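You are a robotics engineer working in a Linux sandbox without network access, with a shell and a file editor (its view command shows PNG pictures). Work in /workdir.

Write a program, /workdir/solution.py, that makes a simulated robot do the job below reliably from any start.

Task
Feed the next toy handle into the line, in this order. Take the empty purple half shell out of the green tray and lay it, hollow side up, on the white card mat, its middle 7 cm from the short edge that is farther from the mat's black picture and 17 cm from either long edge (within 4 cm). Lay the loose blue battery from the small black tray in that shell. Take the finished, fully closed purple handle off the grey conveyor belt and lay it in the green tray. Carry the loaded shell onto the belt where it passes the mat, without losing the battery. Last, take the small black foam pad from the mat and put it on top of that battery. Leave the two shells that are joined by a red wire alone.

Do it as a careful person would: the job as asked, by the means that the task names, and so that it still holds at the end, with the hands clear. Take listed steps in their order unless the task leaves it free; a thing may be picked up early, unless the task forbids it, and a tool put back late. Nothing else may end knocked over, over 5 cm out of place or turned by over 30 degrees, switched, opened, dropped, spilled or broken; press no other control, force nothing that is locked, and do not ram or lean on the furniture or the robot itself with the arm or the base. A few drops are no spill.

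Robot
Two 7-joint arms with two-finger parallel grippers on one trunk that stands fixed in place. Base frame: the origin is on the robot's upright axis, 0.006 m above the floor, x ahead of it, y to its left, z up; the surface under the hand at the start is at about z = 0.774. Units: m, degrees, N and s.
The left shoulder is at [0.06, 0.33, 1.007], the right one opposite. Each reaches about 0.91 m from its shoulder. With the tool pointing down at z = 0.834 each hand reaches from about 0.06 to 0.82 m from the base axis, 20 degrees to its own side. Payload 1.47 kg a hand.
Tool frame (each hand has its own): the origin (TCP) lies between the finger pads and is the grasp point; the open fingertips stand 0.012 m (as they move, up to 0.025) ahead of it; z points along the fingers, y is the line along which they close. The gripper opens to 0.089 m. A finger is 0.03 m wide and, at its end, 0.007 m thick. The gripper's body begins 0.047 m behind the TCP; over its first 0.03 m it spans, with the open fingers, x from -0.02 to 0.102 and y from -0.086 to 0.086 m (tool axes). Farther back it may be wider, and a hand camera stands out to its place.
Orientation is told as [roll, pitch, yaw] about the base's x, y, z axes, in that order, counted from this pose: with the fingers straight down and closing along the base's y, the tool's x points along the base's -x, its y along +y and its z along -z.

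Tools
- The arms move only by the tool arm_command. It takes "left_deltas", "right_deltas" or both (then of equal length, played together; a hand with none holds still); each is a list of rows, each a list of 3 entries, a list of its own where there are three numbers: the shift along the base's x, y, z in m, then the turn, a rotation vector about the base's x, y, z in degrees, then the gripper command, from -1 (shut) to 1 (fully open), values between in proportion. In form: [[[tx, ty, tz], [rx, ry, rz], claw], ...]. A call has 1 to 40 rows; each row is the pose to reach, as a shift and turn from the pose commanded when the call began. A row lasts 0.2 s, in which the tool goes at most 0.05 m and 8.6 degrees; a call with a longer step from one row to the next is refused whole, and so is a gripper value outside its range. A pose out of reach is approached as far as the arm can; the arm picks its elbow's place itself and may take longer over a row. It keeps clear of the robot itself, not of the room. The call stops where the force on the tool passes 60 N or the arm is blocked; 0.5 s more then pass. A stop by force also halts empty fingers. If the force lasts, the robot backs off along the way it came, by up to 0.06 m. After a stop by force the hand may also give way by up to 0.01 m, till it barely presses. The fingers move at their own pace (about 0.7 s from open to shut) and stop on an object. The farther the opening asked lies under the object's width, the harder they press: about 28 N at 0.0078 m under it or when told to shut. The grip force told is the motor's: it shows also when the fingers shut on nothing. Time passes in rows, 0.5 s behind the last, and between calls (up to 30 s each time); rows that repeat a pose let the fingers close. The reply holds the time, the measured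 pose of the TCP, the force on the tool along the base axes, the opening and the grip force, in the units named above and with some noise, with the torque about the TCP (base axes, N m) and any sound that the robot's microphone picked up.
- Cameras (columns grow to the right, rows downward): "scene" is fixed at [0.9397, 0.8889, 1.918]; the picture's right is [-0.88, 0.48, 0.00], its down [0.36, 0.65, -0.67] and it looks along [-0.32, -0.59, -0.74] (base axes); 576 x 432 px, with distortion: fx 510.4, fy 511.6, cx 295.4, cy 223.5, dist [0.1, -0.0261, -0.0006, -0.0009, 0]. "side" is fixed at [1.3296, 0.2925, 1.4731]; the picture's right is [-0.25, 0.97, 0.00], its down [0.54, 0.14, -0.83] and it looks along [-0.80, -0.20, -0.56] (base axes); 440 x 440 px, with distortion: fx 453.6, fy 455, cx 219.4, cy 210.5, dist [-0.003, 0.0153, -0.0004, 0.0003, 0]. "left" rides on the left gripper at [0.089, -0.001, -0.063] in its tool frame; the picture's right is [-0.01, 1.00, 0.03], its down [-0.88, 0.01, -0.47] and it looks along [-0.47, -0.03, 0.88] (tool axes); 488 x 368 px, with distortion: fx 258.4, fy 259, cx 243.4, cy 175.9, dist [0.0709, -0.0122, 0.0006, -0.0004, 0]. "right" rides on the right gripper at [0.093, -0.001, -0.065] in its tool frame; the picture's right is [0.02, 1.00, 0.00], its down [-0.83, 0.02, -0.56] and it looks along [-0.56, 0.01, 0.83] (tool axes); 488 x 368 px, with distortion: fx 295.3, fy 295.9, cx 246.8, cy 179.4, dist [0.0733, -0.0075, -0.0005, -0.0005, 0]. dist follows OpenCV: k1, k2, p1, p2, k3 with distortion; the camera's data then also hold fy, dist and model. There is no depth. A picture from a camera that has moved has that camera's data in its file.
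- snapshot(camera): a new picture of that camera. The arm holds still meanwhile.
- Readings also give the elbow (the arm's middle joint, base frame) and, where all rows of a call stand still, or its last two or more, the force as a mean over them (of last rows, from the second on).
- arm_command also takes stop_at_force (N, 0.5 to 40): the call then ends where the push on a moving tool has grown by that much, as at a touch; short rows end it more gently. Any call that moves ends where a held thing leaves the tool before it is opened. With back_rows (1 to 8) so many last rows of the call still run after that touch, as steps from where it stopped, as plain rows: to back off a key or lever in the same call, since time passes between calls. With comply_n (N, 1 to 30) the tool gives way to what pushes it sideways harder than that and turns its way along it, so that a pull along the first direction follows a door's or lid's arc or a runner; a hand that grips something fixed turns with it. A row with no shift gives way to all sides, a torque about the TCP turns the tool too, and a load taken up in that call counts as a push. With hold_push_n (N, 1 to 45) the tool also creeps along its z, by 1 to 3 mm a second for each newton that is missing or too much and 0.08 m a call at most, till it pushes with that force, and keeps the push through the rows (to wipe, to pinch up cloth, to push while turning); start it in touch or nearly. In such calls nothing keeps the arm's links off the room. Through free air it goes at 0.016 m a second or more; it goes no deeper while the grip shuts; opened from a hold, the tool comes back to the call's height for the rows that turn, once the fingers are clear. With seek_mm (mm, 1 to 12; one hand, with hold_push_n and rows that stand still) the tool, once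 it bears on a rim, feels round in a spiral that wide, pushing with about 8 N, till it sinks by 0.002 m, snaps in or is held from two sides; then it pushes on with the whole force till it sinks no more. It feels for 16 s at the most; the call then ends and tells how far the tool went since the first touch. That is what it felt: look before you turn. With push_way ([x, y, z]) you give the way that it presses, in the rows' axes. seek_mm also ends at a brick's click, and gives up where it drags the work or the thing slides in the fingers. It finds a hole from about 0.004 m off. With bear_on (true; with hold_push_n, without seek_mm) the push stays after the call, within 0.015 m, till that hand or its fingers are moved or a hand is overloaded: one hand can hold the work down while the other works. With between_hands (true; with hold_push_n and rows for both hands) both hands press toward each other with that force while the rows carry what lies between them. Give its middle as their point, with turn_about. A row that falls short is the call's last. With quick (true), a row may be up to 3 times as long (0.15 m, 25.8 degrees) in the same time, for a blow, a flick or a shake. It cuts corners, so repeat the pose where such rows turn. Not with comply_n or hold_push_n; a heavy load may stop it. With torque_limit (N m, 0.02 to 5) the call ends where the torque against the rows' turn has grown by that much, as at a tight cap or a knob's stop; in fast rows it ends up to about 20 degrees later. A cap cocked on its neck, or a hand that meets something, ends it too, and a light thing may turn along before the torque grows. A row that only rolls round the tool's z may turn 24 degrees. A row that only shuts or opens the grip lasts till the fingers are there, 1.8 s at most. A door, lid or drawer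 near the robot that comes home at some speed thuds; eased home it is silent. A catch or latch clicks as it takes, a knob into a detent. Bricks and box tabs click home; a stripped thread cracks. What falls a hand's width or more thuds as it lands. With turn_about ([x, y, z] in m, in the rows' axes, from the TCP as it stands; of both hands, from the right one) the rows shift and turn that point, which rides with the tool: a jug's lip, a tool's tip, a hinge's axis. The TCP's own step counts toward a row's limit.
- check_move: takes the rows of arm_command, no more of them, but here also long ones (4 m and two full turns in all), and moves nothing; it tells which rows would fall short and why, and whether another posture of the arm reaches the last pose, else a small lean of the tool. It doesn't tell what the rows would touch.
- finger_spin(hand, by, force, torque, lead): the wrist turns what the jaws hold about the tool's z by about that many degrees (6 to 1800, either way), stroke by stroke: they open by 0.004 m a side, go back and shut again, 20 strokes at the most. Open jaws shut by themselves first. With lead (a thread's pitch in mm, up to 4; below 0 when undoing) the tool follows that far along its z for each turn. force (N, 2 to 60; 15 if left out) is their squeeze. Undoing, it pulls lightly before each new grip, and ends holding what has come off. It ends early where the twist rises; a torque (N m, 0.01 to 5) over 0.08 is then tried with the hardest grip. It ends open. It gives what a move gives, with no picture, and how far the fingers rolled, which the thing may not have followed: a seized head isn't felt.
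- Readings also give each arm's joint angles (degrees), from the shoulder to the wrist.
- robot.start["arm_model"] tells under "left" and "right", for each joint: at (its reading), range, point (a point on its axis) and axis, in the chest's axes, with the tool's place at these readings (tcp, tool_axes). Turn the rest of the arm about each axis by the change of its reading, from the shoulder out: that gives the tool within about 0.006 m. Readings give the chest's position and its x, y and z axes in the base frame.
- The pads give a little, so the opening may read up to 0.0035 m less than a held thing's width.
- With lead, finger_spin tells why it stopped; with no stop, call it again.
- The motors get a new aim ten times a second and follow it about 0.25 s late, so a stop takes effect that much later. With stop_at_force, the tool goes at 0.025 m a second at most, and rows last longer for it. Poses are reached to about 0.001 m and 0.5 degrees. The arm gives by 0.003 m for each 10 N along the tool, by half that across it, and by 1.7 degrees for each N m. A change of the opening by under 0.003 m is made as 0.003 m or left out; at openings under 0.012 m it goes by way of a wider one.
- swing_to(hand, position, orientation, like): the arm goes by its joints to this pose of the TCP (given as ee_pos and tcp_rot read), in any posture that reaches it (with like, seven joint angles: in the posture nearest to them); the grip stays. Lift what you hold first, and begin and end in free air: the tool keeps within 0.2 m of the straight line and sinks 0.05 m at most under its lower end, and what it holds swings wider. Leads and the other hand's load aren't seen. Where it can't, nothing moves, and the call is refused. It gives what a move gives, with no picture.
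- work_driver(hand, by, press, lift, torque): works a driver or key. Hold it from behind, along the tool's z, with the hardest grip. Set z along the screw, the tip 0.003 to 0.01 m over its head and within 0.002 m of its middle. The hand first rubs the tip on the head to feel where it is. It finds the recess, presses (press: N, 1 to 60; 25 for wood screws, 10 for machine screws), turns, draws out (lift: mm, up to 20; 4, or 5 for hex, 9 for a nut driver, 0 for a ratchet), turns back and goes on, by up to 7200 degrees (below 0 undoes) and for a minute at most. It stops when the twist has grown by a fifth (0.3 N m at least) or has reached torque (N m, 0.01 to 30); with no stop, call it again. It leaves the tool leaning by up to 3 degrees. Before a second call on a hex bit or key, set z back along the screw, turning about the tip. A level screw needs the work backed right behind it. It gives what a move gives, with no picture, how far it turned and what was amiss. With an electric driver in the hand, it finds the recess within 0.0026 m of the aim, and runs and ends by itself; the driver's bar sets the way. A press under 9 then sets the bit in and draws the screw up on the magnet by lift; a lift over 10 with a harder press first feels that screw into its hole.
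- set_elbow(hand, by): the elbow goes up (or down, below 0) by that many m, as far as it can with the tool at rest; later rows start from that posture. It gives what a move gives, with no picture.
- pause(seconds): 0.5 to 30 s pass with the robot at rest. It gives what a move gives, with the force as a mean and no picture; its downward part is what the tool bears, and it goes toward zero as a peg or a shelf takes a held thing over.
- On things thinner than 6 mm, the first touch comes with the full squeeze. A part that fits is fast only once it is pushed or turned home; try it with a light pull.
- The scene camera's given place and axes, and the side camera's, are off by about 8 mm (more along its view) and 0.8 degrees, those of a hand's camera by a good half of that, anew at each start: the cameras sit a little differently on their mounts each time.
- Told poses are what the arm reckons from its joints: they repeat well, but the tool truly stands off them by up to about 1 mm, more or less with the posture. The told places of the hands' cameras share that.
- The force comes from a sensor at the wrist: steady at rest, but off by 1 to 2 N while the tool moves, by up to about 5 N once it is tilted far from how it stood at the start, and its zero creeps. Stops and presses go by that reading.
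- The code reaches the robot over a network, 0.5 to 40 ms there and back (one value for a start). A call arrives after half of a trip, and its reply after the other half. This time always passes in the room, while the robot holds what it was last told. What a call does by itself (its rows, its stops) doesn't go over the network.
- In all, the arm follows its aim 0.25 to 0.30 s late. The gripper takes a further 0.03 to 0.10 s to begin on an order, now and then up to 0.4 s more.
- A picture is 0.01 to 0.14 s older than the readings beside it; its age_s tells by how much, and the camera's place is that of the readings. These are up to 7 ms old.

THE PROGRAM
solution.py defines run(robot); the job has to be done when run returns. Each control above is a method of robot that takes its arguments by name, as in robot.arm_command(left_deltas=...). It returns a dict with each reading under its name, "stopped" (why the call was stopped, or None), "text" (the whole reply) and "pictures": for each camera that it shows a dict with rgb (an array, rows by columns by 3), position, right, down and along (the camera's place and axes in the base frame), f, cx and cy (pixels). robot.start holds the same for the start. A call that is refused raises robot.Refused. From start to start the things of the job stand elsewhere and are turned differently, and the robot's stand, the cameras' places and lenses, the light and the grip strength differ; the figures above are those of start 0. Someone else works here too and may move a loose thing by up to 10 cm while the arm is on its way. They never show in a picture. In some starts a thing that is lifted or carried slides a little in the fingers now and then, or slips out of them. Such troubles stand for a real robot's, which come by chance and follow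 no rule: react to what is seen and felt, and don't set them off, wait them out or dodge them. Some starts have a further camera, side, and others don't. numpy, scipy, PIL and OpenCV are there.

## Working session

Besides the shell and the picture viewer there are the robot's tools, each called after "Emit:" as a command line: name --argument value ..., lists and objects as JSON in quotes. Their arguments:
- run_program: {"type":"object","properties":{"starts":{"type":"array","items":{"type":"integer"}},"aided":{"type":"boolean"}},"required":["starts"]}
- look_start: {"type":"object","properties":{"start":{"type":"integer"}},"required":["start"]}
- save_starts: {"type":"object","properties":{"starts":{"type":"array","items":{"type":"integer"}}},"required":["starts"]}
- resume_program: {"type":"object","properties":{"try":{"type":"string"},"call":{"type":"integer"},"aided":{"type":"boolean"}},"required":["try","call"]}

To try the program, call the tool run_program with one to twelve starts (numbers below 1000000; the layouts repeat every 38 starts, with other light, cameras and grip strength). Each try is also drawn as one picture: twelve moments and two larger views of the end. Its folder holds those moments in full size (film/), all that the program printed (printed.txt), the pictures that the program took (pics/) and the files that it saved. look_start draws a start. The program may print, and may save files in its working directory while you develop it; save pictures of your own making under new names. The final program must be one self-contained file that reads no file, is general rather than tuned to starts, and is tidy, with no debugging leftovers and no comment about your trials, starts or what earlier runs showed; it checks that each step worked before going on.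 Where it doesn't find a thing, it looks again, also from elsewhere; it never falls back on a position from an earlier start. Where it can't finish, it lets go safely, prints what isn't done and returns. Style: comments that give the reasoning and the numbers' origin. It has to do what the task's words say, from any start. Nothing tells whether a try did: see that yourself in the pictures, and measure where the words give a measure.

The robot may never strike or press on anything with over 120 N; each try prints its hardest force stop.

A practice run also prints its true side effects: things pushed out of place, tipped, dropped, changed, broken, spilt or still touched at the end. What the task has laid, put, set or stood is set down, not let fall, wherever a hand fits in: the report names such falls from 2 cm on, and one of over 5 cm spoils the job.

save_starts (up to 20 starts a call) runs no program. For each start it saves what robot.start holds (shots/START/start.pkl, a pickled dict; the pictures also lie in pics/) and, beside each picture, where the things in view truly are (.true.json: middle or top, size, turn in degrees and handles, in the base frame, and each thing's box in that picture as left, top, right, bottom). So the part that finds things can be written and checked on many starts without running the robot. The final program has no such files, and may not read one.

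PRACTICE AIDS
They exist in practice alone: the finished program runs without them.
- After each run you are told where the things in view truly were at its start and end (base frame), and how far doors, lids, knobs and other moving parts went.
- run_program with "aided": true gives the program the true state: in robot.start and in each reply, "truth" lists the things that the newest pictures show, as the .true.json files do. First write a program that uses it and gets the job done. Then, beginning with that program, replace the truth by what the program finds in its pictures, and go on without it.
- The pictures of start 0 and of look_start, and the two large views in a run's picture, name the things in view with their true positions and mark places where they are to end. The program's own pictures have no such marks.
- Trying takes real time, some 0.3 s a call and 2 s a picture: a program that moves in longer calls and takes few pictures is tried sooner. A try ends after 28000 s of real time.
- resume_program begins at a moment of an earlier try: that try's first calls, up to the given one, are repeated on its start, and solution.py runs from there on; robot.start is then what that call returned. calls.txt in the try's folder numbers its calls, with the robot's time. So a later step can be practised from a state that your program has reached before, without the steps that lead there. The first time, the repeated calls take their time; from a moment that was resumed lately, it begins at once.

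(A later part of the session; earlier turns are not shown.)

View /workdir/tmp/scene.png

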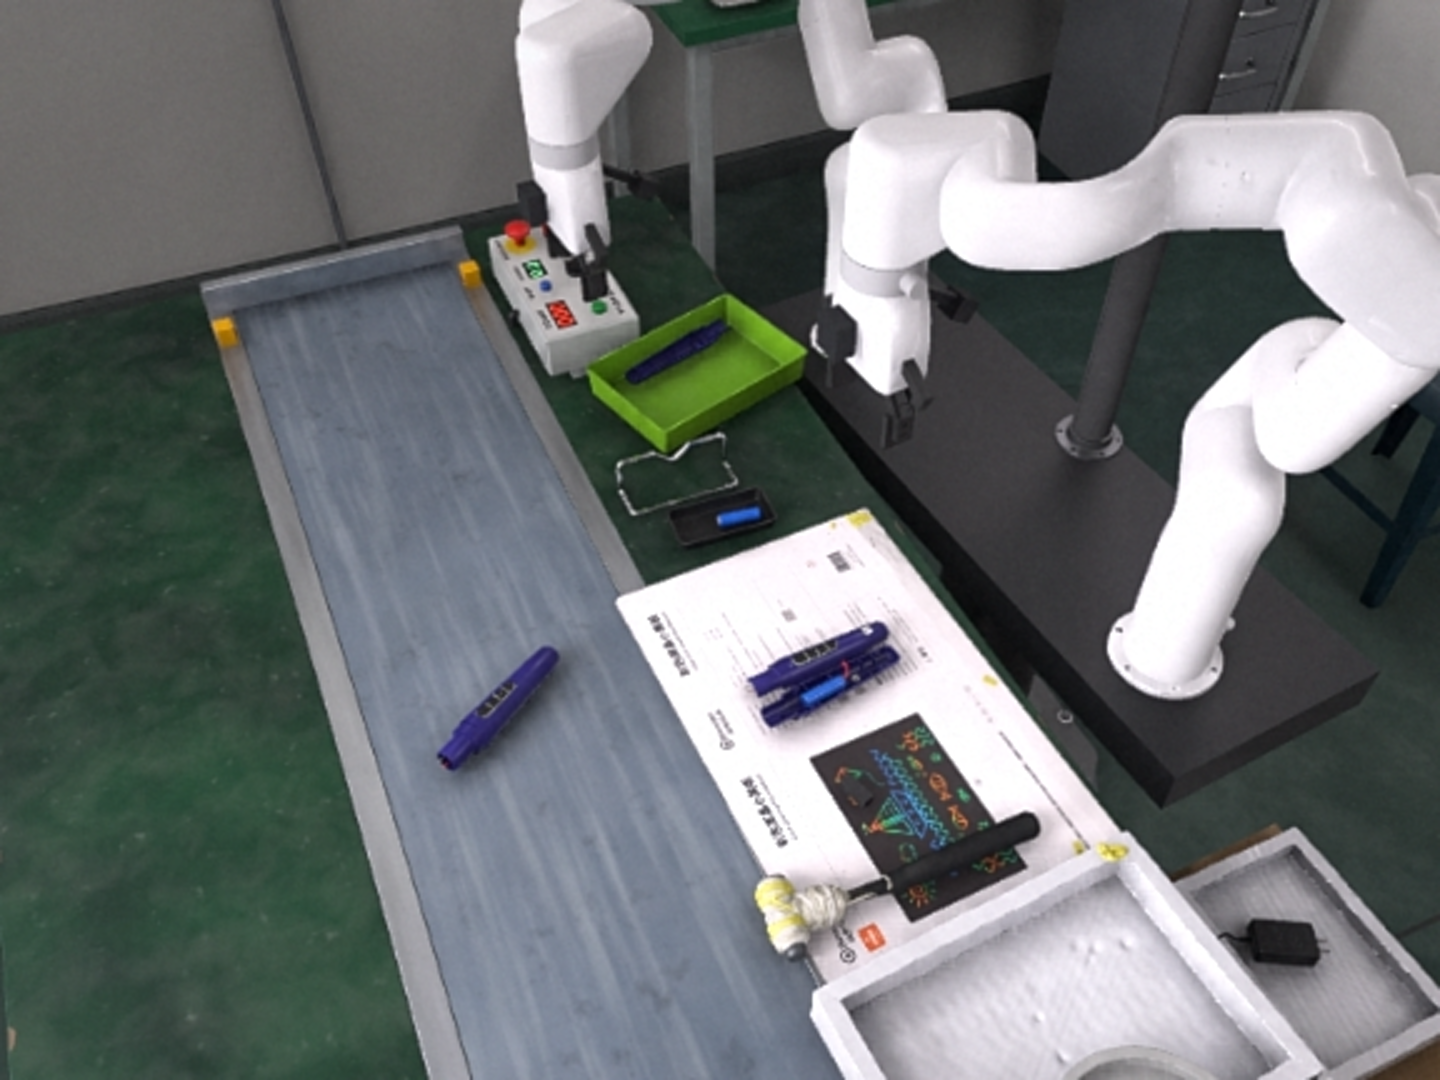

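View /workdir/tmp/left.png

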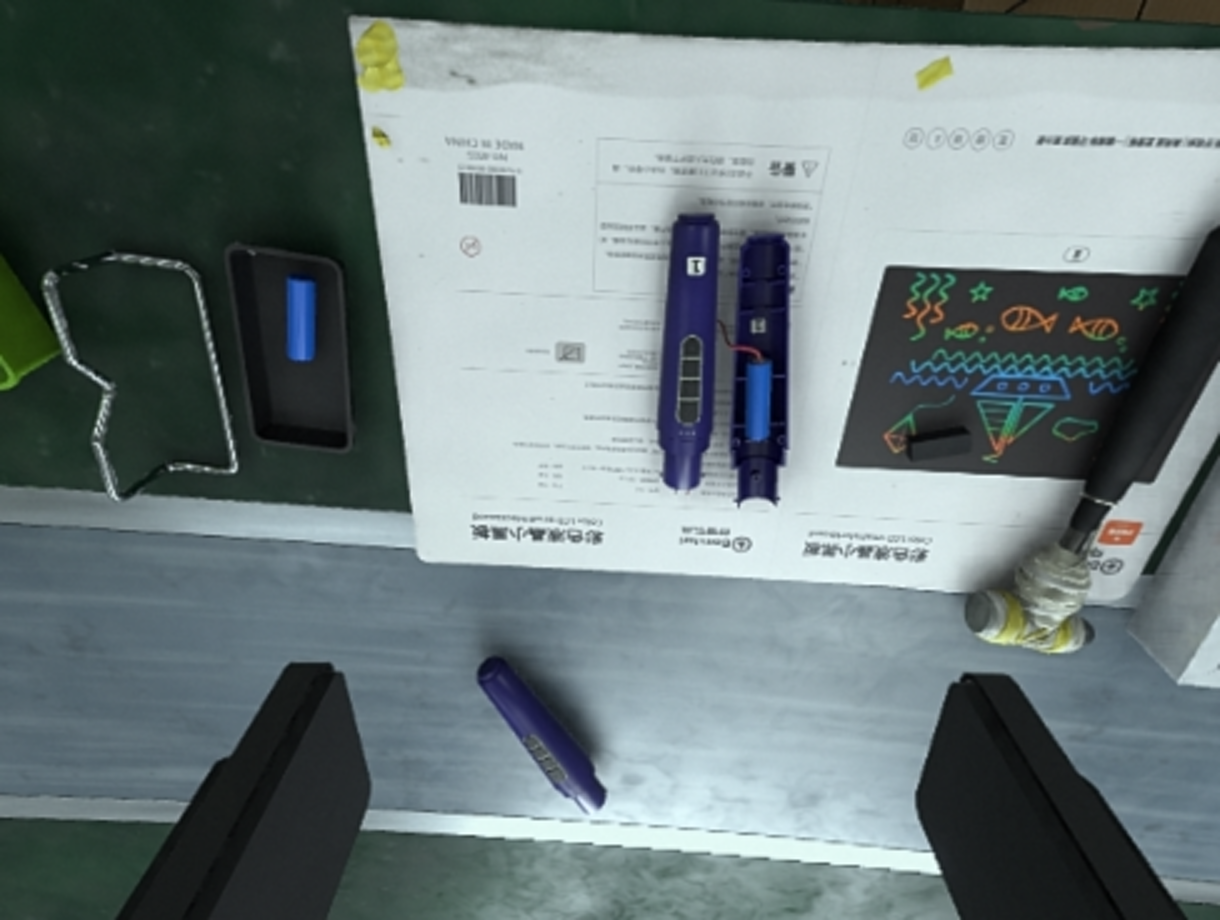

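View /workdir/tmp/side.png

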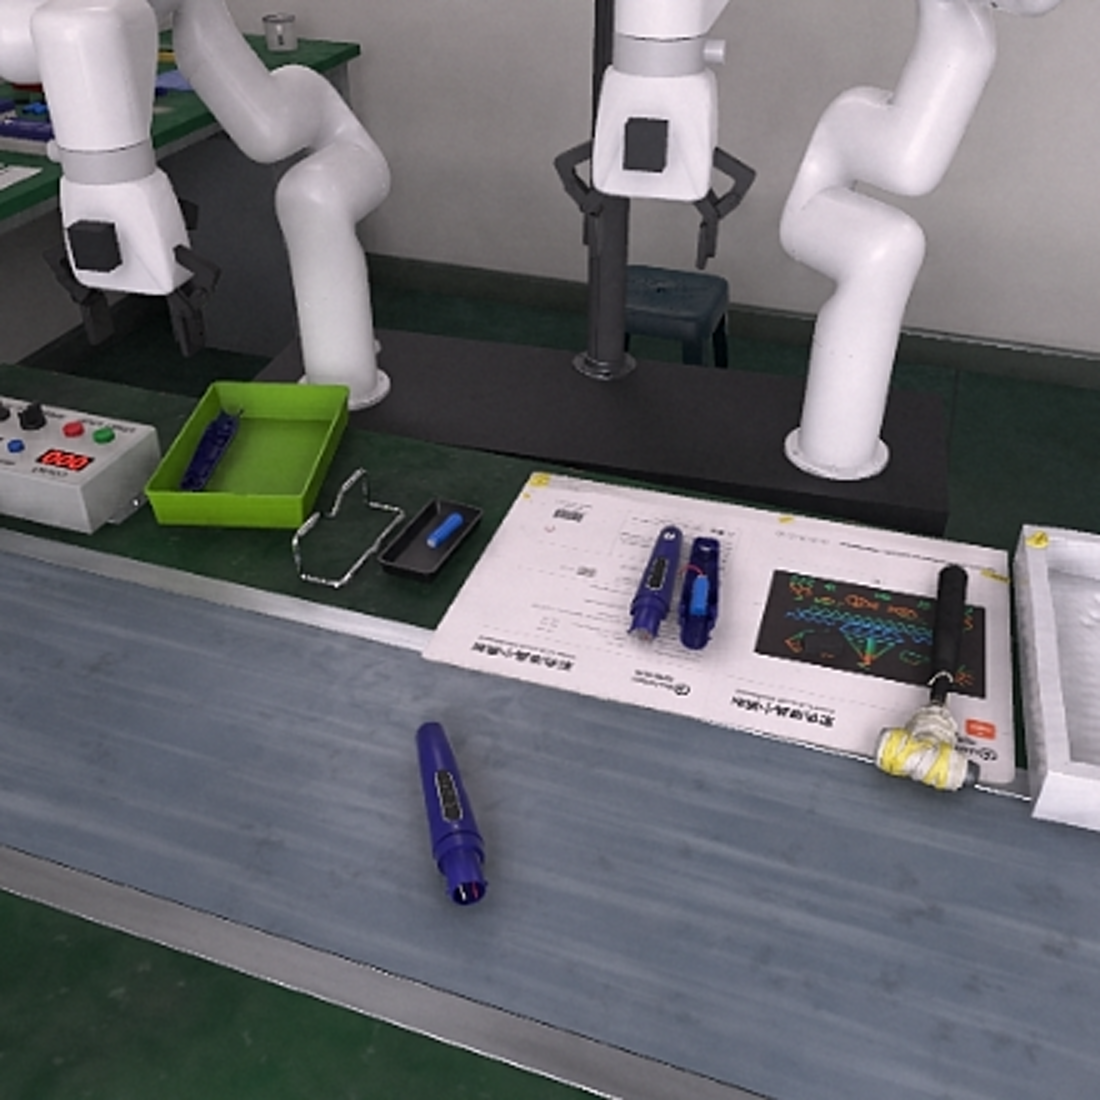

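```bash
cd /workdir; cat > tmp/summ.py <<'E'
import json,glob,pickle,numpy as np,cv2
def truth(s):
    T={}
    for f in sorted(glob.glob(f'shots/{s}/pics/*.true.json')):
        for t in json.load(open(f))['things']:
            T[t['name']+('_top' if 'top' in t else '')]=t
    return T
if __name__=='__main__':
  names=set()
  for s in range(38): names|=set(truth(s))
  print(names)
  for n in ['spare back shell','card mat_top','spare battery','finished handle number eleven','shell tray_top','conveyor belt_top','foam pad','wire tool rest','toy handle number one plus button','start button']:
    print(n)
    for s in range(38):
        t=truth(s).get(n)
        if t: print(s,' '.join(f"{v}" for k,v in t.items() if k not in('name','box','handles','moves','axis','now','shut_open')))
        else: print(s,None)
E
python3 tmp/summ.py
```

```text
{'toy handle number one', 'spare back shell', 'toy handle number one plus button', 'crumpled wad of tape', 'conveyor belt_top', 'shell tray', 'toy handle number one power button', 'padded hammer', 'small parts tray', 'flat strip of tape', 'shell tray_top', 'start button', 'finished handle number eleven minus button', 'wire tool rest', 'card mat_top', 'stop button', 'speed dial', 'spare battery', 'reset button', 'front shell', 'foam pad', 'finished handle number eleven', 'toy handle number one minus button', 'battery lead', 'battery', 'toy handle number one mode button'}
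spare back shell
0 [0.321, -0.379, 0.784] [0.038, 0.175, 0.019] 101.0 2 [0.77, 0.797]
1 [0.475, -0.294, 0.794] [0.038, 0.175, 0.019] -101.0 2 [0.781, 0.807]
2 [0.422, -0.211, 0.795] [0.038, 0.175, 0.019] -87.0 2 [0.781, 0.808]
3 [0.504, -0.349, 0.787] [0.038, 0.175, 0.019] 105.0 2 [0.774, 0.8]
4 [0.385, -0.39, 0.784] [0.038, 0.175, 0.019] 97.0 2 [0.771, 0.797]
5 [0.324, -0.246, 0.791] [0.038, 0.175, 0.019] -94.0 2 [0.777, 0.804]
6 [0.419, -0.383, 0.79] [0.038, 0.175, 0.019] 75.0 2 [0.777, 0.803]
7 [0.538, -0.27, 0.798] [0.038, 0.175, 0.019] -96.0 2 [0.785, 0.811]
8 [0.436, -0.234, 0.793] [0.038, 0.175, 0.019] -95.0 2 [0.78, 0.806]
9 [0.391, -0.276, 0.79] [0.038, 0.175, 0.019] -94.0 2 [0.777, 0.804]
10 [0.471, -0.284, 0.79] [0.038, 0.175, 0.019] 87.0 2 [0.777, 0.803]
11 [0.377, -0.22, 0.794] [0.038, 0.175, 0.019] -83.0 2 [0.781, 0.807]
12 [0.411, -0.355, 0.797] [0.038, 0.175, 0.019] 87.0 2 [0.784, 0.81]
13 [0.289, -0.279, 0.791] [0.038, 0.175, 0.019] -82.0 2 [0.778, 0.804]
14 [0.449, -0.33, 0.794] [0.038, 0.175, 0.019] 102.0 2 [0.781, 0.807]
15 [0.467, -0.269, 0.788] [0.038, 0.175, 0.019] -87.0 2 [0.775, 0.801]
16 [0.349, -0.279, 0.791] [0.038, 0.175, 0.019] -78.0 2 [0.778, 0.805]
17 [0.357, -0.384, 0.78] [0.038, 0.175, 0.019] 89.0 2 [0.767, 0.794]
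18 [0.466, -0.283, 0.783] [0.038, 0.175, 0.019] 89.0 2 [0.77, 0.796]
19 [0.364, -0.333, 0.785] [0.038, 0.175, 0.019] 92.0 2 [0.772, 0.798]
20 [0.341, -0.372, 0.78] [0.038, 0.175, 0.019] 93.0 2 [0.767, 0.793]
21 [0.486, -0.379, 0.798] [0.038, 0.175, 0.019] 94.0 2 [0.785, 0.811]
22 [0.342, -0.359, 0.789] [0.038, 0.175, 0.019] 172.0 2 [0.776, 0.802]
23 [0.4, -0.263, 0.793] [0.038, 0.175, 0.019] -102.0 2 [0.78, 0.806]
24 [0.302, -0.276, 0.796] [0.038, 0.175, 0.019] -91.0 2 [0.783, 0.81]
25 [0.479, -0.389, 0.791] [0.038, 0.175, 0.019] 93.0 2 [0.777, 0.804]
26 [0.246, -0.314, 0.782] [0.038, 0.175, 0.019] -14.0 2 [0.768, 0.795]
27 [0.371, -0.24, 0.78] [0.038, 0.175, 0.019] -98.0 2 [0.767, 0.793]
28 [0.336, -0.394, 0.796] [0.038, 0.175, 0.019] 85.0 2 [0.783, 0.809]
29 [0.466, -0.231, 0.791] [0.038, 0.175, 0.019] -77.0 2 [0.778, 0.805]
30 [0.317, -0.17, 0.799] [0.038, 0.175, 0.019] -83.0 2 [0.786, 0.812]
31 [0.42, -0.251, 0.783] [0.038, 0.175, 0.019] -93.0 2 [0.77, 0.796]
32 [0.518, -0.268, 0.787] [0.038, 0.175, 0.019] -90.0 2 [0.774, 0.801]
33 [0.349, -0.348, 0.799] [0.038, 0.175, 0.019] 88.0 2 [0.785, 0.812]
34 [0.491, -0.221, 0.794] [0.038, 0.175, 0.019] -91.0 2 [0.781, 0.807]
35 [0.365, -0.327, 0.786] [0.038, 0.175, 0.019] 99.0 2 [0.773, 0.799]
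36 [0.333, -0.238, 0.784] [0.038, 0.175, 0.019] -85.0 2 [0.77, 0.797]
37 [0.314, -0.321, 0.794] [0.038, 0.175, 0.019] 93.0 2 [0.781, 0.807]
card mat_top
0 [0.434, 0.244, 0.776] [0.49, 0.31] -93.0
1 [0.418, 0.208, 0.786] [0.49, 0.31] -92.0
2 [0.382, 0.271, 0.787] [0.49, 0.31] -86.0
3 [0.395, 0.255, 0.779] [0.49, 0.31] -85.0
4 [0.37, 0.213, 0.776] [0.49, 0.31] -88.0
5 [0.404, 0.25, 0.783] [0.49, 0.31] -92.0
6 [0.442, 0.228, 0.782] [0.49, 0.31] -94.0
7 [0.432, 0.226, 0.79] [0.49, 0.31] -86.0
8 [0.434, 0.255, 0.785] [0.49, 0.31] -91.0
9 [0.431, 0.215, 0.782] [0.49, 0.31] -91.0
10 [0.381, 0.309, 0.782] [0.49, 0.31] -83.0
11 [0.376, 0.278, 0.786] [0.49, 0.31] -83.0
12 [0.384, 0.241, 0.789] [0.49, 0.31] -89.0
13 [0.4, 0.229, 0.783] [0.49, 0.31] -91.0
14 [0.366, 0.272, 0.786] [0.49, 0.31] -83.0
15 [0.467, 0.219, 0.78] [0.49, 0.31] -82.0
16 [0.404, 0.238, 0.784] [0.49, 0.31] -87.0
17 [0.401, 0.212, 0.772] [0.49, 0.31] -91.0
18 [0.378, 0.309, 0.775] [0.49, 0.31] -84.0
19 [0.494, 0.296, 0.777] [0.49, 0.31] -93.0
20 [0.415, 0.227, 0.772] [0.49, 0.31] -85.0
21 [0.405, 0.23, 0.79] [0.49, 0.31] -87.0
22 [0.394, 0.249, 0.781] [0.49, 0.31] -87.0
23 [0.428, 0.231, 0.785] [0.49, 0.31] -92.0
24 [0.367, 0.225, 0.788] [0.49, 0.31] -89.0
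25 [0.409, 0.226, 0.783] [0.49, 0.31] -82.0
26 [0.46, 0.245, 0.774] [0.49, 0.31] -94.0
27 [0.453, 0.25, 0.772] [0.49, 0.31] -92.0
28 [0.428, 0.203, 0.788] [0.49, 0.31] -95.0
29 [0.386, 0.265, 0.783] [0.49, 0.31] -86.0
30 [0.353, 0.324, 0.791] [0.49, 0.31] -83.0
31 [0.462, 0.258, 0.775] [0.49, 0.31] -92.0
32 [0.514, 0.212, 0.779] [0.49, 0.31] -94.0
33 [0.426, 0.268, 0.791] [0.49, 0.31] -91.0
34 [0.386, 0.275, 0.786] [0.49, 0.31] -82.0
35 [0.415, 0.307, 0.778] [0.49, 0.31] -84.0
36 [0.399, 0.266, 0.776] [0.49, 0.31] -89.0
37 [0.35, 0.297, 0.786] [0.49, 0.31] -87.0
spare battery
0 [0.401, -0.065, 0.783] [0.014, 0.051, 0.014] 76.0 0 [0.776, 0.79]
1 [0.395, -0.103, 0.794] [0.014, 0.051, 0.014] 101.0 0 [0.787, 0.801]
2 [0.409, -0.038, 0.794] [0.014, 0.051, 0.014] -117.0 0 [0.787, 0.801]
3 [0.411, -0.058, 0.786] [0.014, 0.051, 0.014] 112.0 0 [0.779, 0.793]
4 [0.376, -0.096, 0.784] [0.014, 0.051, 0.014] -96.0 0 [0.777, 0.791]
5 [0.391, -0.067, 0.79] [0.014, 0.051, 0.014] -81.0 0 [0.783, 0.797]
6 [0.408, -0.07, 0.789] [0.014, 0.051, 0.014] 79.0 0 [0.782, 0.796]
7 [0.44, -0.077, 0.798] [0.014, 0.051, 0.014] 102.0 0 [0.791, 0.805]
8 [0.413, -0.063, 0.792] [0.014, 0.051, 0.014] 91.0 0 [0.785, 0.799]
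9 [0.405, -0.104, 0.79] [0.014, 0.051, 0.014] 103.0 0 [0.783, 0.797]
10 [0.408, 0.017, 0.79] [0.014, 0.051, 0.014] 103.0 0 [0.783, 0.797]
11 [0.391, -0.027, 0.793] [0.014, 0.051, 0.014] -78.0 0 [0.786, 0.8]
12 [0.384, -0.059, 0.797] [0.014, 0.051, 0.014] 85.0 0 [0.79, 0.804]
13 [0.372, -0.077, 0.791] [0.014, 0.051, 0.014] -75.0 0 [0.784, 0.798]
14 [0.393, -0.035, 0.793] [0.014, 0.051, 0.014] 94.0 0 [0.786, 0.8]
15 [0.506, -0.078, 0.787] [0.014, 0.051, 0.014] 121.0 0 [0.78, 0.794]
16 [0.395, -0.069, 0.791] [0.014, 0.051, 0.014] 108.0 0 [0.784, 0.798]
17 [0.382, -0.093, 0.78] [0.014, 0.051, 0.014] -91.0 0 [0.773, 0.787]
18 [0.396, -0.005, 0.782] [0.014, 0.051, 0.014] -83.0 0 [0.775, 0.789]
19 [0.466, -0.02, 0.785] [0.014, 0.051, 0.014] 87.0 0 [0.778, 0.792]
20 [0.427, -0.089, 0.779] [0.014, 0.051, 0.014] 135.0 0 [0.772, 0.786]
21 [0.414, -0.085, 0.798] [0.014, 0.051, 0.014] 113.0 0 [0.791, 0.805]
22 [0.414, -0.045, 0.789] [0.014, 0.051, 0.014] -95.0 0 [0.782, 0.796]
23 [0.409, -0.088, 0.793] [0.014, 0.051, 0.014] 81.0 0 [0.786, 0.8]
24 [0.356, -0.081, 0.796] [0.014, 0.051, 0.014] 73.0 0 [0.789, 0.803]
25 [0.447, -0.086, 0.79] [0.014, 0.051, 0.014] 104.0 0 [0.783, 0.797]
26 [0.426, -0.058, 0.781] [0.014, 0.051, 0.014] 91.0 0 [0.774, 0.788]
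27 [0.43, -0.048, 0.78] [0.014, 0.051, 0.014] 86.0 0 [0.773, 0.787]
28 [0.383, -0.114, 0.795] [0.014, 0.051, 0.014] 114.0 0 [0.788, 0.802]
29 [0.407, -0.039, 0.791] [0.014, 0.051, 0.014] 108.0 0 [0.784, 0.798]
30 [0.381, 0.015, 0.798] [0.014, 0.051, 0.014] 100.0 0 [0.791, 0.805]
31 [0.446, -0.049, 0.782] [0.014, 0.051, 0.014] 104.0 0 [0.775, 0.789]
32 [0.492, -0.099, 0.787] [0.014, 0.051, 0.014] 119.0 0 [0.78, 0.794]
33 [0.407, -0.04, 0.798] [0.014, 0.051, 0.014] -76.0 0 [0.791, 0.805]
34 [0.412, -0.031, 0.793] [0.014, 0.051, 0.014] -60.0 0 [0.786, 0.8]
35 [0.439, -0.015, 0.785] [0.014, 0.051, 0.014] 73.0 0 [0.778, 0.792]
36 [0.395, -0.038, 0.783] [0.014, 0.051, 0.014] 88.0 0 [0.776, 0.79]
37 [0.349, -0.011, 0.793] [0.014, 0.051, 0.014] 116.0 0 [0.786, 0.8]
finished handle number eleven
0 [0.767, 0.064, 0.79] [0.038, 0.183, 0.038] -61.0 2 [0.767, 0.813]
1 [0.762, 0.05, 0.801] [0.038, 0.183, 0.038] -66.0 2 [0.778, 0.823]
2 [0.723, 0.138, 0.801] [0.038, 0.183, 0.038] -46.0 2 [0.778, 0.824]
3 [0.759, 0.14, 0.793] [0.038, 0.183, 0.038] -58.0 2 [0.771, 0.816]
4 [0.72, 0.061, 0.791] [0.038, 0.183, 0.038] -69.0 2 [0.768, 0.814]
5 [0.733, 0.079, 0.797] [0.038, 0.183, 0.038] -73.0 2 [0.774, 0.82]
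6 [0.762, 0.058, 0.797] [0.038, 0.183, 0.038] -75.0 2 [0.774, 0.819]
7 [0.776, 0.09, 0.805] [0.038, 0.183, 0.038] -56.0 2 [0.782, 0.828]
8 [0.763, 0.088, 0.799] [0.038, 0.183, 0.038] -58.0 2 [0.777, 0.822]
9 [0.758, 0.052, 0.797] [0.038, 0.183, 0.038] -77.0 2 [0.774, 0.82]
10 [0.74, 0.204, 0.797] [0.038, 0.183, 0.038] -53.0 2 [0.774, 0.819]
11 [0.724, 0.164, 0.8] [0.038, 0.183, 0.038] -54.0 2 [0.778, 0.823]
12 [0.73, 0.081, 0.804] [0.038, 0.183, 0.038] -78.0 2 [0.781, 0.826]
13 [0.725, 0.063, 0.798] [0.038, 0.183, 0.038] -45.0 2 [0.775, 0.82]
14 [0.722, 0.161, 0.8] [0.038, 0.183, 0.038] -67.0 2 [0.778, 0.823]
15 [0.826, 0.122, 0.794] [0.038, 0.183, 0.038] -71.0 2 [0.772, 0.817]
16 [0.743, 0.111, 0.798] [0.038, 0.183, 0.038] -45.0 2 [0.775, 0.821]
17 [0.744, 0.065, 0.787] [0.038, 0.183, 0.038] -48.0 2 [0.764, 0.81]
18 [0.727, 0.193, 0.789] [0.038, 0.183, 0.038] -51.0 2 [0.767, 0.812]
19 [0.842, 0.12, 0.792] [0.038, 0.183, 0.038] -63.0 2 [0.769, 0.814]
20 [0.783, 0.097, 0.786] [0.038, 0.183, 0.038] -52.0 2 [0.764, 0.809]
21 [0.757, 0.1, 0.805] [0.038, 0.183, 0.038] -43.0 2 [0.782, 0.828]
22 [0.754, 0.113, 0.796] [0.038, 0.183, 0.038] -75.0 2 [0.773, 0.819]
23 [0.754, 0.051, 0.8] [0.038, 0.183, 0.038] -81.0 2 [0.777, 0.822]
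24 [0.713, 0.079, 0.803] [0.038, 0.183, 0.038] -50.0 2 [0.78, 0.826]
25 [0.78, 0.121, 0.797] [0.038, 0.183, 0.038] -32.0 2 [0.774, 0.82]
26 [0.807, 0.067, 0.788] [0.038, 0.183, 0.038] -75.0 2 [0.765, 0.811]
27 [0.786, 0.075, 0.787] [0.038, 0.183, 0.038] -54.0 2 [0.764, 0.809]
28 [0.761, 0.015, 0.802] [0.038, 0.183, 0.038] -72.0 2 [0.78, 0.825]
29 [0.749, 0.143, 0.798] [0.038, 0.183, 0.038] -48.0 2 [0.775, 0.821]
30 [0.703, 0.218, 0.805] [0.038, 0.183, 0.038] -59.0 2 [0.783, 0.828]
31 [0.791, 0.093, 0.789] [0.038, 0.183, 0.038] -66.0 2 [0.767, 0.812]
32 [0.85, 0.049, 0.794] [0.038, 0.183, 0.038] -67.0 2 [0.771, 0.817]
33 [0.762, 0.114, 0.805] [0.038, 0.183, 0.038] -59.0 2 [0.782, 0.828]
34 [0.74, 0.159, 0.8] [0.038, 0.183, 0.038] -60.0 2 [0.778, 0.823]
35 [0.776, 0.201, 0.792] [0.038, 0.183, 0.038] -69.0 2 [0.77, 0.815]
36 [0.749, 0.123, 0.79] [0.038, 0.183, 0.038] -57.0 2 [0.767, 0.813]
37 [0.706, 0.169, 0.8] [0.038, 0.183, 0.038] -60.0 2 [0.778, 0.823]
shell tray_top
0 [0.324, -0.318, 0.776] [0.154, 0.234] 101.0
1 [0.449, -0.349, 0.786] [0.154, 0.234] -101.0
2 [0.411, -0.271, 0.787] [0.154, 0.234] -87.0
3 [0.503, -0.289, 0.779] [0.154, 0.234] 105.0
4 [0.392, -0.33, 0.777] [0.154, 0.234] 97.0
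5 [0.305, -0.304, 0.783] [0.154, 0.234] -94.0
6 [0.449, -0.33, 0.782] [0.154, 0.234] 75.0
7 [0.517, -0.327, 0.791] [0.154, 0.234] -96.0
8 [0.417, -0.292, 0.785] [0.154, 0.234] -95.0
9 [0.372, -0.333, 0.783] [0.154, 0.234] -94.0
10 [0.489, -0.226, 0.782] [0.154, 0.234] 87.0
11 [0.369, -0.28, 0.786] [0.154, 0.234] -83.0
12 [0.429, -0.297, 0.789] [0.154, 0.234] 87.0
13 [0.283, -0.339, 0.783] [0.154, 0.234] -82.0
14 [0.451, -0.269, 0.786] [0.154, 0.234] 102.0
15 [0.456, -0.328, 0.78] [0.154, 0.234] -87.0
16 [0.347, -0.339, 0.784] [0.154, 0.234] -78.0
17 [0.373, -0.326, 0.773] [0.154, 0.234] 89.0
18 [0.482, -0.224, 0.775] [0.154, 0.234] 89.0
19 [0.376, -0.274, 0.777] [0.154, 0.234] 92.0
20 [0.353, -0.313, 0.772] [0.154, 0.234] 93.0
21 [0.495, -0.319, 0.791] [0.154, 0.234] 94.0
22 [0.286, -0.337, 0.782] [0.154, 0.234] 172.0
23 [0.374, -0.317, 0.785] [0.154, 0.234] -102.0
24 [0.286, -0.334, 0.789] [0.154, 0.234] -91.0
25 [0.491, -0.329, 0.783] [0.154, 0.234] 93.0
26 [0.299, -0.342, 0.774] [0.154, 0.234] -14.0
27 [0.349, -0.296, 0.772] [0.154, 0.234] -98.0
28 [0.355, -0.337, 0.788] [0.154, 0.234] 85.0
29 [0.465, -0.291, 0.784] [0.154, 0.234] -77.0
30 [0.31, -0.229, 0.791] [0.154, 0.234] -83.0
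31 [0.403, -0.308, 0.775] [0.154, 0.234] -93.0
32 [0.504, -0.327, 0.78] [0.154, 0.234] -90.0
33 [0.365, -0.29, 0.791] [0.154, 0.234] 88.0
34 [0.476, -0.279, 0.786] [0.154, 0.234] -91.0
35 [0.37, -0.267, 0.778] [0.154, 0.234] 99.0
36 [0.324, -0.297, 0.776] [0.154, 0.234] -85.0
37 [0.326, -0.262, 0.786] [0.154, 0.234] 93.0
conveyor belt_top
0 [0.754, 0.171, 0.773] [0.6, 0.28] -95.0
1 [0.74, 0.142, 0.784] [0.6, 0.28] -94.0
2 [0.709, 0.237, 0.784] [0.6, 0.28] -88.0
3 [0.723, 0.229, 0.776] [0.6, 0.28] -87.0
4 [0.696, 0.17, 0.774] [0.6, 0.28] -90.0
5 [0.726, 0.182, 0.78] [0.6, 0.28] -94.0
6 [0.761, 0.15, 0.78] [0.6, 0.28] -96.0
7 [0.759, 0.194, 0.788] [0.6, 0.28] -88.0
8 [0.757, 0.193, 0.782] [0.6, 0.28] -93.0
9 [0.754, 0.155, 0.78] [0.6, 0.28] -93.0
10 [0.709, 0.294, 0.78] [0.6, 0.28] -85.0
11 [0.704, 0.262, 0.783] [0.6, 0.28] -85.0
12 [0.709, 0.193, 0.787] [0.6, 0.28] -90.0
13 [0.722, 0.166, 0.781] [0.6, 0.28] -93.0
14 [0.694, 0.253, 0.783] [0.6, 0.28] -85.0
15 [0.795, 0.21, 0.777] [0.6, 0.28] -84.0
16 [0.731, 0.201, 0.781] [0.6, 0.28] -88.0
17 [0.723, 0.151, 0.77] [0.6, 0.28] -93.0
18 [0.706, 0.286, 0.772] [0.6, 0.28] -86.0
19 [0.814, 0.221, 0.775] [0.6, 0.28] -95.0
20 [0.743, 0.2, 0.769] [0.6, 0.28] -87.0
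21 [0.731, 0.191, 0.788] [0.6, 0.28] -89.0
22 [0.721, 0.211, 0.779] [0.6, 0.28] -89.0
23 [0.749, 0.161, 0.783] [0.6, 0.28] -94.0
24 [0.691, 0.172, 0.786] [0.6, 0.28] -91.0
25 [0.737, 0.216, 0.78] [0.6, 0.28] -84.0
26 [0.78, 0.168, 0.771] [0.6, 0.28] -96.0
27 [0.775, 0.183, 0.77] [0.6, 0.28] -94.0
28 [0.745, 0.118, 0.785] [0.6, 0.28] -97.0
29 [0.714, 0.234, 0.781] [0.6, 0.28] -88.0
30 [0.681, 0.31, 0.788] [0.6, 0.28] -85.0
31 [0.783, 0.188, 0.772] [0.6, 0.28] -94.0
32 [0.834, 0.134, 0.777] [0.6, 0.28] -96.0
33 [0.748, 0.204, 0.788] [0.6, 0.28] -93.0
34 [0.714, 0.261, 0.783] [0.6, 0.28] -84.0
35 [0.743, 0.287, 0.775] [0.6, 0.28] -85.0
36 [0.723, 0.215, 0.773] [0.6, 0.28] -91.0
37 [0.676, 0.255, 0.783] [0.6, 0.28] -89.0
foam pad
0 [0.485, 0.333, 0.781] [[0.495, 0.317, 0.784], [0.488, 0.351, 0.784], [0.474, 0.348, 0.779], [0.482, 0.314, 0.779]] 0.786
1 [0.467, 0.298, 0.792] [[0.478, 0.282, 0.795], [0.47, 0.316, 0.794], [0.456, 0.313, 0.789], [0.465, 0.279, 0.789]] 0.797
2 [0.422, 0.365, 0.792] [[0.435, 0.351, 0.795], [0.423, 0.384, 0.795], [0.41, 0.38, 0.79], [0.421, 0.346, 0.79]] 0.797
3 [0.433, 0.351, 0.784] [[0.446, 0.337, 0.787], [0.434, 0.37, 0.787], [0.42, 0.365, 0.782], [0.433, 0.332, 0.782]] 0.79
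4 [0.413, 0.306, 0.782] [[0.425, 0.291, 0.785], [0.414, 0.325, 0.784], [0.401, 0.321, 0.78], [0.411, 0.287, 0.78]] 0.787
5 [0.454, 0.34, 0.788] [[0.465, 0.325, 0.791], [0.457, 0.359, 0.791], [0.443, 0.356, 0.786], [0.451, 0.321, 0.786]] 0.793
6 [0.494, 0.316, 0.788] [[0.504, 0.3, 0.79], [0.498, 0.335, 0.79], [0.484, 0.332, 0.785], [0.491, 0.297, 0.785]] 0.793
7 [0.472, 0.321, 0.796] [[0.484, 0.306, 0.799], [0.473, 0.34, 0.798], [0.459, 0.335, 0.793], [0.471, 0.302, 0.793]] 0.801
8 [0.482, 0.346, 0.791] [[0.493, 0.331, 0.793], [0.485, 0.365, 0.793], [0.471, 0.361, 0.788], [0.48, 0.327, 0.788]] 0.796
9 [0.478, 0.306, 0.788] [[0.489, 0.291, 0.791], [0.481, 0.325, 0.791], [0.467, 0.321, 0.786], [0.476, 0.287, 0.786]] 0.793
10 [0.415, 0.406, 0.788] [[0.428, 0.393, 0.791], [0.415, 0.425, 0.79], [0.402, 0.42, 0.785], [0.415, 0.387, 0.785]] 0.793
11 [0.411, 0.375, 0.791] [[0.424, 0.361, 0.794], [0.411, 0.394, 0.794], [0.398, 0.388, 0.789], [0.411, 0.356, 0.789]] 0.797
12 [0.428, 0.334, 0.795] [[0.44, 0.319, 0.798], [0.43, 0.353, 0.797], [0.417, 0.349, 0.792], [0.426, 0.315, 0.792]] 0.8
13 [0.448, 0.319, 0.789] [[0.459, 0.304, 0.792], [0.45, 0.338, 0.791], [0.437, 0.335, 0.786], [0.445, 0.3, 0.786]] 0.794
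14 [0.401, 0.368, 0.791] [[0.414, 0.354, 0.794], [0.401, 0.387, 0.794], [0.388, 0.382, 0.789], [0.401, 0.349, 0.789]] 0.797
15 [0.5, 0.317, 0.786] [[0.513, 0.303, 0.788], [0.499, 0.335, 0.788], [0.486, 0.33, 0.783], [0.5, 0.298, 0.783]] 0.791
16 [0.445, 0.332, 0.789] [[0.457, 0.318, 0.792], [0.446, 0.351, 0.792], [0.433, 0.347, 0.787], [0.444, 0.313, 0.787]] 0.794
17 [0.448, 0.303, 0.778] [[0.46, 0.288, 0.781], [0.451, 0.322, 0.781], [0.437, 0.318, 0.776], [0.446, 0.284, 0.776]] 0.783
18 [0.415, 0.405, 0.78] [[0.427, 0.391, 0.783], [0.415, 0.423, 0.783], [0.402, 0.418, 0.778], [0.414, 0.386, 0.778]] 0.786
19 [0.545, 0.384, 0.783] [[0.556, 0.369, 0.786], [0.548, 0.403, 0.785], [0.535, 0.4, 0.78], [0.542, 0.366, 0.78]] 0.788
20 [0.453, 0.322, 0.778] [[0.465, 0.308, 0.78], [0.453, 0.341, 0.78], [0.44, 0.336, 0.775], [0.452, 0.304, 0.775]] 0.783
21 [0.446, 0.324, 0.796] [[0.458, 0.309, 0.799], [0.447, 0.343, 0.798], [0.434, 0.338, 0.794], [0.445, 0.305, 0.794]] 0.801
22 [0.436, 0.343, 0.787] [[0.448, 0.329, 0.79], [0.437, 0.362, 0.789], [0.424, 0.358, 0.785], [0.435, 0.325, 0.785]] 0.792
23 [0.478, 0.32, 0.791] [[0.489, 0.304, 0.794], [0.481, 0.339, 0.793], [0.467, 0.336, 0.788], [0.475, 0.301, 0.788]] 0.796
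24 [0.413, 0.317, 0.794] [[0.424, 0.302, 0.797], [0.415, 0.336, 0.797], [0.401, 0.332, 0.792], [0.411, 0.298, 0.792]] 0.799
25 [0.442, 0.323, 0.788] [[0.455, 0.31, 0.791], [0.441, 0.342, 0.791], [0.428, 0.337, 0.786], [0.442, 0.305, 0.786]] 0.793
26 [0.513, 0.334, 0.779] [[0.523, 0.318, 0.782], [0.516, 0.352, 0.782], [0.502, 0.349, 0.777], [0.509, 0.315, 0.777]] 0.784
27 [0.503, 0.34, 0.778] [[0.514, 0.325, 0.781], [0.506, 0.359, 0.78], [0.492, 0.356, 0.775], [0.5, 0.322, 0.775]] 0.783
28 [0.482, 0.29, 0.793] [[0.492, 0.274, 0.796], [0.486, 0.308, 0.796], [0.472, 0.306, 0.791], [0.478, 0.271, 0.791]] 0.799
29 [0.426, 0.36, 0.789] [[0.438, 0.346, 0.792], [0.427, 0.379, 0.792], [0.413, 0.374, 0.787], [0.425, 0.341, 0.787]] 0.794
30 [0.387, 0.421, 0.797] [[0.401, 0.407, 0.799], [0.387, 0.44, 0.799], [0.374, 0.434, 0.794], [0.388, 0.402, 0.794]] 0.802
31 [0.512, 0.348, 0.781] [[0.523, 0.332, 0.783], [0.515, 0.366, 0.783], [0.502, 0.363, 0.778], [0.509, 0.329, 0.778]] 0.786
32 [0.567, 0.3, 0.785] [[0.577, 0.285, 0.788], [0.57, 0.319, 0.788], [0.557, 0.316, 0.783], [0.563, 0.282, 0.783]] 0.79
33 [0.474, 0.359, 0.796] [[0.485, 0.343, 0.799], [0.477, 0.377, 0.799], [0.464, 0.374, 0.794], [0.472, 0.34, 0.794]] 0.801
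34 [0.42, 0.372, 0.792] [[0.433, 0.358, 0.794], [0.42, 0.391, 0.794], [0.407, 0.385, 0.789], [0.42, 0.353, 0.789]] 0.797
35 [0.451, 0.403, 0.784] [[0.464, 0.389, 0.786], [0.451, 0.422, 0.786], [0.438, 0.417, 0.781], [0.451, 0.384, 0.781]] 0.789
36 [0.444, 0.358, 0.781] [[0.455, 0.343, 0.784], [0.446, 0.377, 0.784], [0.432, 0.373, 0.779], [0.442, 0.339, 0.779]] 0.786
37 [0.392, 0.39, 0.792] [[0.404, 0.376, 0.794], [0.394, 0.409, 0.794], [0.38, 0.405, 0.789], [0.391, 0.372, 0.789]] 0.797
wire tool rest
0 [0.44, -0.152, 0.801] [0.054, 0.149, 0.055] -97.0 2 [0.772, 0.83]
1 [0.439, -0.193, 0.811] [0.054, 0.149, 0.055] -92.0 2 [0.782, 0.84]
2 [0.449, -0.123, 0.812] [0.054, 0.149, 0.055] -83.0 2 [0.783, 0.841]
3 [0.462, -0.137, 0.804] [0.054, 0.149, 0.055] -78.0 2 [0.775, 0.833]
4 [0.413, -0.183, 0.801] [0.054, 0.149, 0.055] -88.0 2 [0.772, 0.83]
5 [0.419, -0.163, 0.808] [0.054, 0.149, 0.055] -95.0 2 [0.779, 0.837]
6 None
7 None
8 [0.45, -0.145, 0.81] [0.054, 0.149, 0.055] -92.0 2 [0.781, 0.839]
9 [0.459, -0.187, 0.808] [0.054, 0.149, 0.055] -94.0 2 [0.778, 0.837]
10 [0.458, -0.082, 0.807] [0.054, 0.149, 0.055] -83.0 2 [0.778, 0.836]
11 [0.455, -0.122, 0.811] [0.054, 0.149, 0.055] -80.0 2 [0.782, 0.84]
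12 None
13 [0.428, -0.178, 0.808] [0.054, 0.149, 0.055] -89.0 2 [0.779, 0.837]
14 [0.436, -0.119, 0.811] [0.054, 0.149, 0.055] -80.0 2 [0.782, 0.84]
15 None
16 [0.452, -0.163, 0.809] [0.054, 0.149, 0.055] -78.0 2 [0.78, 0.838]
17 [0.422, -0.186, 0.798] [0.054, 0.149, 0.055] -91.0 2 [0.768, 0.827]
18 [0.447, -0.084, 0.8] [0.054, 0.149, 0.055] -84.0 2 [0.771, 0.829]
19 [0.503, -0.106, 0.802] [0.054, 0.149, 0.055] -85.0 2 [0.773, 0.831]
20 None
21 [0.454, -0.166, 0.815] [0.054, 0.149, 0.055] -87.0 2 [0.786, 0.844]
22 [0.443, -0.15, 0.806] [0.054, 0.149, 0.055] -80.0 2 [0.777, 0.835]
23 [0.438, -0.168, 0.81] [0.054, 0.149, 0.055] -92.0 2 [0.781, 0.839]
24 [0.391, -0.184, 0.814] [0.054, 0.149, 0.055] -103.0 2 [0.784, 0.843]
25 [0.488, -0.168, 0.808] [0.054, 0.149, 0.055] -90.0 2 [0.779, 0.837]
26 [0.463, -0.156, 0.799] [0.054, 0.149, 0.055] -95.0 2 [0.77, 0.828]
27 [0.465, -0.154, 0.797] [0.054, 0.149, 0.055] -86.0 2 [0.768, 0.826]
28 [0.41, -0.2, 0.813] [0.054, 0.149, 0.055] -97.0 2 [0.784, 0.842]
29 [0.457, -0.133, 0.809] [0.054, 0.149, 0.055] -77.0 2 [0.779, 0.838]
30 [0.43, -0.068, 0.816] [0.054, 0.149, 0.055] -80.0 2 [0.787, 0.845]
31 [0.464, -0.149, 0.8] [0.054, 0.149, 0.055] -103.0 2 [0.771, 0.829]
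32 [0.515, -0.186, 0.805] [0.054, 0.149, 0.055] -94.0 2 [0.775, 0.834]
33 [0.45, -0.134, 0.816] [0.054, 0.149, 0.055] -98.0 2 [0.787, 0.845]
34 [0.468, -0.124, 0.811] [0.054, 0.149, 0.055] -78.0 2 [0.782, 0.84]
35 [0.484, -0.093, 0.803] [0.054, 0.149, 0.055] -75.0 2 [0.774, 0.832]
36 [0.434, -0.14, 0.801] [0.054, 0.149, 0.055] -91.0 2 [0.772, 0.83]
37 [0.395, -0.099, 0.811] [0.054, 0.149, 0.055] -87.0 2 [0.782, 0.84]
toy handle number one plus button
0 [0.426, 0.169, 0.797]
1 [0.412, 0.133, 0.808]
2 [0.384, 0.195, 0.808]
3 [0.398, 0.18, 0.8]
4 [0.369, 0.138, 0.798]
5 [0.397, 0.175, 0.804]
6 [0.432, 0.153, 0.804]
7 [0.434, 0.151, 0.812]
8 [0.429, 0.18, 0.807]
9 [0.426, 0.14, 0.804]
10 [0.386, 0.234, 0.804]
11 [0.381, 0.203, 0.808]
12 [0.382, 0.166, 0.811]
13 [0.394, 0.154, 0.805]
14 [0.37, 0.197, 0.808]
15 [0.473, 0.144, 0.802]
16 [0.405, 0.163, 0.805]
17 [0.395, 0.137, 0.794]
18 None
19 [0.485, 0.221, 0.799]
20 [0.418, 0.152, 0.794]
21 [0.405, 0.155, 0.812]
22 [0.394, 0.174, 0.803]
23 [0.42, 0.156, 0.807]
24 [0.364, 0.15, 0.81]
25 [0.415, 0.151, 0.804]
26 [0.451, 0.171, 0.795]
27 [0.447, 0.175, 0.794]
28 [0.417, 0.128, 0.809]
29 [0.388, 0.19, 0.805]
30 [0.359, 0.249, 0.813]
31 [0.455, 0.183, 0.797]
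32 [0.505, 0.138, 0.801]
33 [0.42, 0.193, 0.812]
34 [0.392, 0.2, 0.808]
35 [0.419, 0.232, 0.8]
36 [0.396, 0.191, 0.797]
37 [0.349, 0.222, 0.808]
start button
0 [0.402, -0.457, 0.842]
1 None
2 None
3 None
4 [0.403, -0.488, 0.842]
5 None
6 [0.399, -0.472, 0.848]
7 None
8 None
9 None
10 None
11 None
12 [0.406, -0.46, 0.855]
13 None
14 None
15 None
16 None
17 None
18 None
19 None
20 None
21 None
22 [0.437, -0.451, 0.847]
23 None
24 None
25 None
26 None
27 None
28 [0.37, -0.496, 0.854]
29 None
30 None
31 None
32 [0.472, -0.488, 0.845]
33 None
34 None
35 None
36 None
37 None
```

```bash
cd /workdir; python3 -c "
import pickle, cv2, numpy as np
for s in range(38):
    d=pickle.load(open(f'shots/{s}/start.pkl','rb'))
    P=d['pictures']
    if s<14: print(s,d['left_ee_pos'],d['left_tcp_rot'],d['right_ee_pos'],d['chest position'],[(k,v['rgb'].shape[:2],v['f']) for k,v in P.items()],P['scene']['position'],P['left']['along'],P['right']['along'])
for j in range(2):
    ims=[cv2.resize(cv2.imread(f'shots/{s}/pics/000_scene.png'),(576,432)) for s in range(1+j*9,10+j*9)]
    cv2.imwrite(f'tmp/m{j}.png',np.vstack([np.hstack(ims[i*3:i*3+3]) for i in range(3)]))
"
```

```text
0 [0.3684, 0.132, 1.1031] [-0.1, 0.0, 0.0] [0.4792, -0.3209, 1.0147] [-0.0, 0.0001, 1.007] [('scene', (432, 576), 510.4), ('right', (368, 488), 295.3), ('left', (368, 488), 258.4), ('side', (440, 440), 453.6)] [0.9397 0.8889 1.918 ] [ 0.4743 -0.026  -0.88  ] [ 0.5639  0.0034 -0.8258]
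1 [0.4825, 0.0954, 1.0438] [0.0, 0.1, 0.0] [0.4389, -0.2176, 1.0692] [0.0, 0.0, 1.007] [('scene', (432, 576), 484.1), ('right', (368, 488), 277.8), ('left', (368, 488), 283.4), ('side', (440, 440), 432.4)] [ 1.0968 -0.5064  1.5715] [ 0.5532  0.0303 -0.8325] [ 0.52   -0.0375 -0.8533]
2 [0.4078, 0.2178, 1.037] [0.0, 0.1, 0.1] [0.4395, -0.1451, 1.0099] [-0.0001, -0.0001, 1.0071] [('scene', (432, 576), 459.4), ('right', (368, 488), 296.3), ('left', (368, 488), 308.5), ('side', (440, 440), 593.9)] [ 1.0357 -0.389   1.6196] [ 0.53   -0.0314 -0.8474] [ 0.5868  0.0436 -0.8086]
3 [0.356, 0.1639, 1.1017] [0.0, 0.0, 0.1] [0.4313, -0.1679, 1.0549] [0.0, 0.0, 1.007] [('scene', (432, 576), 513.1), ('right', (368, 488), 296.1), ('left', (368, 488), 306.7), ('side', (440, 440), 412.7)] [ 1.2907 -0.3125  1.4383] [ 0.4527  0.0116 -0.8916] [ 0.5097 -0.0296 -0.8599]
4 [0.3854, 0.067, 1.0607] [0.0, 0.1, 0.0] [0.4424, -0.2992, 1.0136] [-0.0001, 0.0002, 1.0069] [('scene', (432, 576), 581.5), ('right', (368, 488), 296.5), ('left', (368, 488), 292.1), ('side', (440, 440), 436.3)] [ 1.2374 -0.1269  2.0356] [ 0.4944  0.0212 -0.869 ] [ 0.4545  0.0557 -0.889 ]
5 [0.3687, 0.131, 1.0988] [0.1, 0.1, 0.0] [0.4144, -0.2061, 1.0472] [-0.0, 0.0001, 1.0069] [('scene', (432, 576), 437.0), ('right', (368, 488), 286.1), ('left', (368, 488), 285.8), ('side', (440, 440), 378.3)] [1.1304 0.1532 1.6945] [ 0.5622  0.0585 -0.8249] [ 0.5672  0.0208 -0.8233]
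6 [0.4368, 0.1521, 1.0478] [-0.2, -0.1, 0.0] [0.4474, -0.3366, 1.0201] [0.0, 0.0001, 1.0069] [('scene', (432, 576), 504.5), ('right', (368, 488), 313.2), ('left', (368, 488), 252.9), ('side', (440, 440), 421.3)] [ 1.1677 -0.5638  1.4378] [ 0.5371 -0.0092 -0.8435] [ 0.5832 -0.0343 -0.8116]
7 [0.3619, 0.1506, 1.0962] [0.0, 0.0, 0.1] [0.3413, -0.1918, 1.1176] [0.0001, -0.0002, 1.0069] [('scene', (432, 576), 501.8), ('right', (368, 488), 299.2), ('left', (368, 488), 321.1), ('side', (440, 440), 555.1)] [ 1.1039 -0.5013  1.5845] [ 0.4999  0.0183 -0.8659] [ 0.4412 -0.0317 -0.8969]
8 [0.4265, 0.1799, 1.0148] [0.0, 0.0, 0.0] [0.4307, -0.1685, 1.051] [0.0001, -0.0002, 1.0069] [('scene', (432, 576), 470.6), ('right', (368, 488), 247.3), ('left', (368, 488), 249.7), ('side', (440, 440), 583.3)] [ 1.0512 -0.4729  1.5956] [ 5.642e-01 -3.000e-04 -8.256e-01] [ 0.4414  0.0309 -0.8968]
9 [0.384, 0.0744, 1.0955] [0.0, 0.0, 0.0] [0.4008, -0.2301, 1.0512] [-0.0001, -0.0, 1.0069] [('scene', (432, 576), 605.1), ('right', (368, 488), 245.8), ('left', (368, 488), 241.2), ('side', (440, 440), 379.6)] [ 1.1912 -0.6253  1.8837] [ 0.4734  0.0023 -0.8808] [ 0.4599  0.0046 -0.888 ]
10 [0.4261, 0.1797, 1.0522] [0.0, 0.0, 0.0] [0.379, -0.0989, 1.0839] [0.0001, 0.0001, 1.0069] [('scene', (432, 576), 475.0), ('right', (368, 488), 262.9), ('left', (368, 488), 324.6), ('side', (440, 440), 555.7)] [ 1.0987 -0.2944  1.616 ] [ 0.5176 -0.0295 -0.8551] [ 0.4707  0.0029 -0.8823]
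11 [0.4664, 0.2602, 1.0085] [-0.1, -0.2, 0.1] [0.3636, -0.1461, 1.1063] [0.0003, -0.0001, 1.0072] [('scene', (432, 576), 425.5), ('right', (368, 488), 289.3), ('left', (368, 488), 286.6), ('side', (440, 440), 594.0)] [ 1.0367 -0.2477  1.6856] [ 0.5621  0.0303 -0.8265] [ 0.545   0.0611 -0.8362]
12 [0.4455, 0.1237, 1.0223] [-0.1, 0.1, 0.2] [0.4753, -0.3278, 1.0282] [0.0001, 0.0, 1.0071] [('scene', (432, 576), 465.1), ('right', (368, 488), 294.5), ('left', (368, 488), 288.7), ('side', (440, 440), 600.0)] [1.048  0.1853 1.7545] [ 0.509   0.067  -0.8582] [ 0.4946  0.0396 -0.8682]
13 [0.4483, 0.1154, 1.0118] [0.1, 0.0, -0.3] [0.4068, -0.2204, 1.0668] [0.0001, -0.0, 1.0071] [('scene', (432, 576), 513.4), ('right', (368, 488), 262.2), ('left', (368, 488), 273.4), ('side', (440, 440), 556.3)] [ 0.7806 -0.7227  1.5324] [ 0.4672  0.0072 -0.8841] [ 0.4707  0.0498 -0.8809]
```

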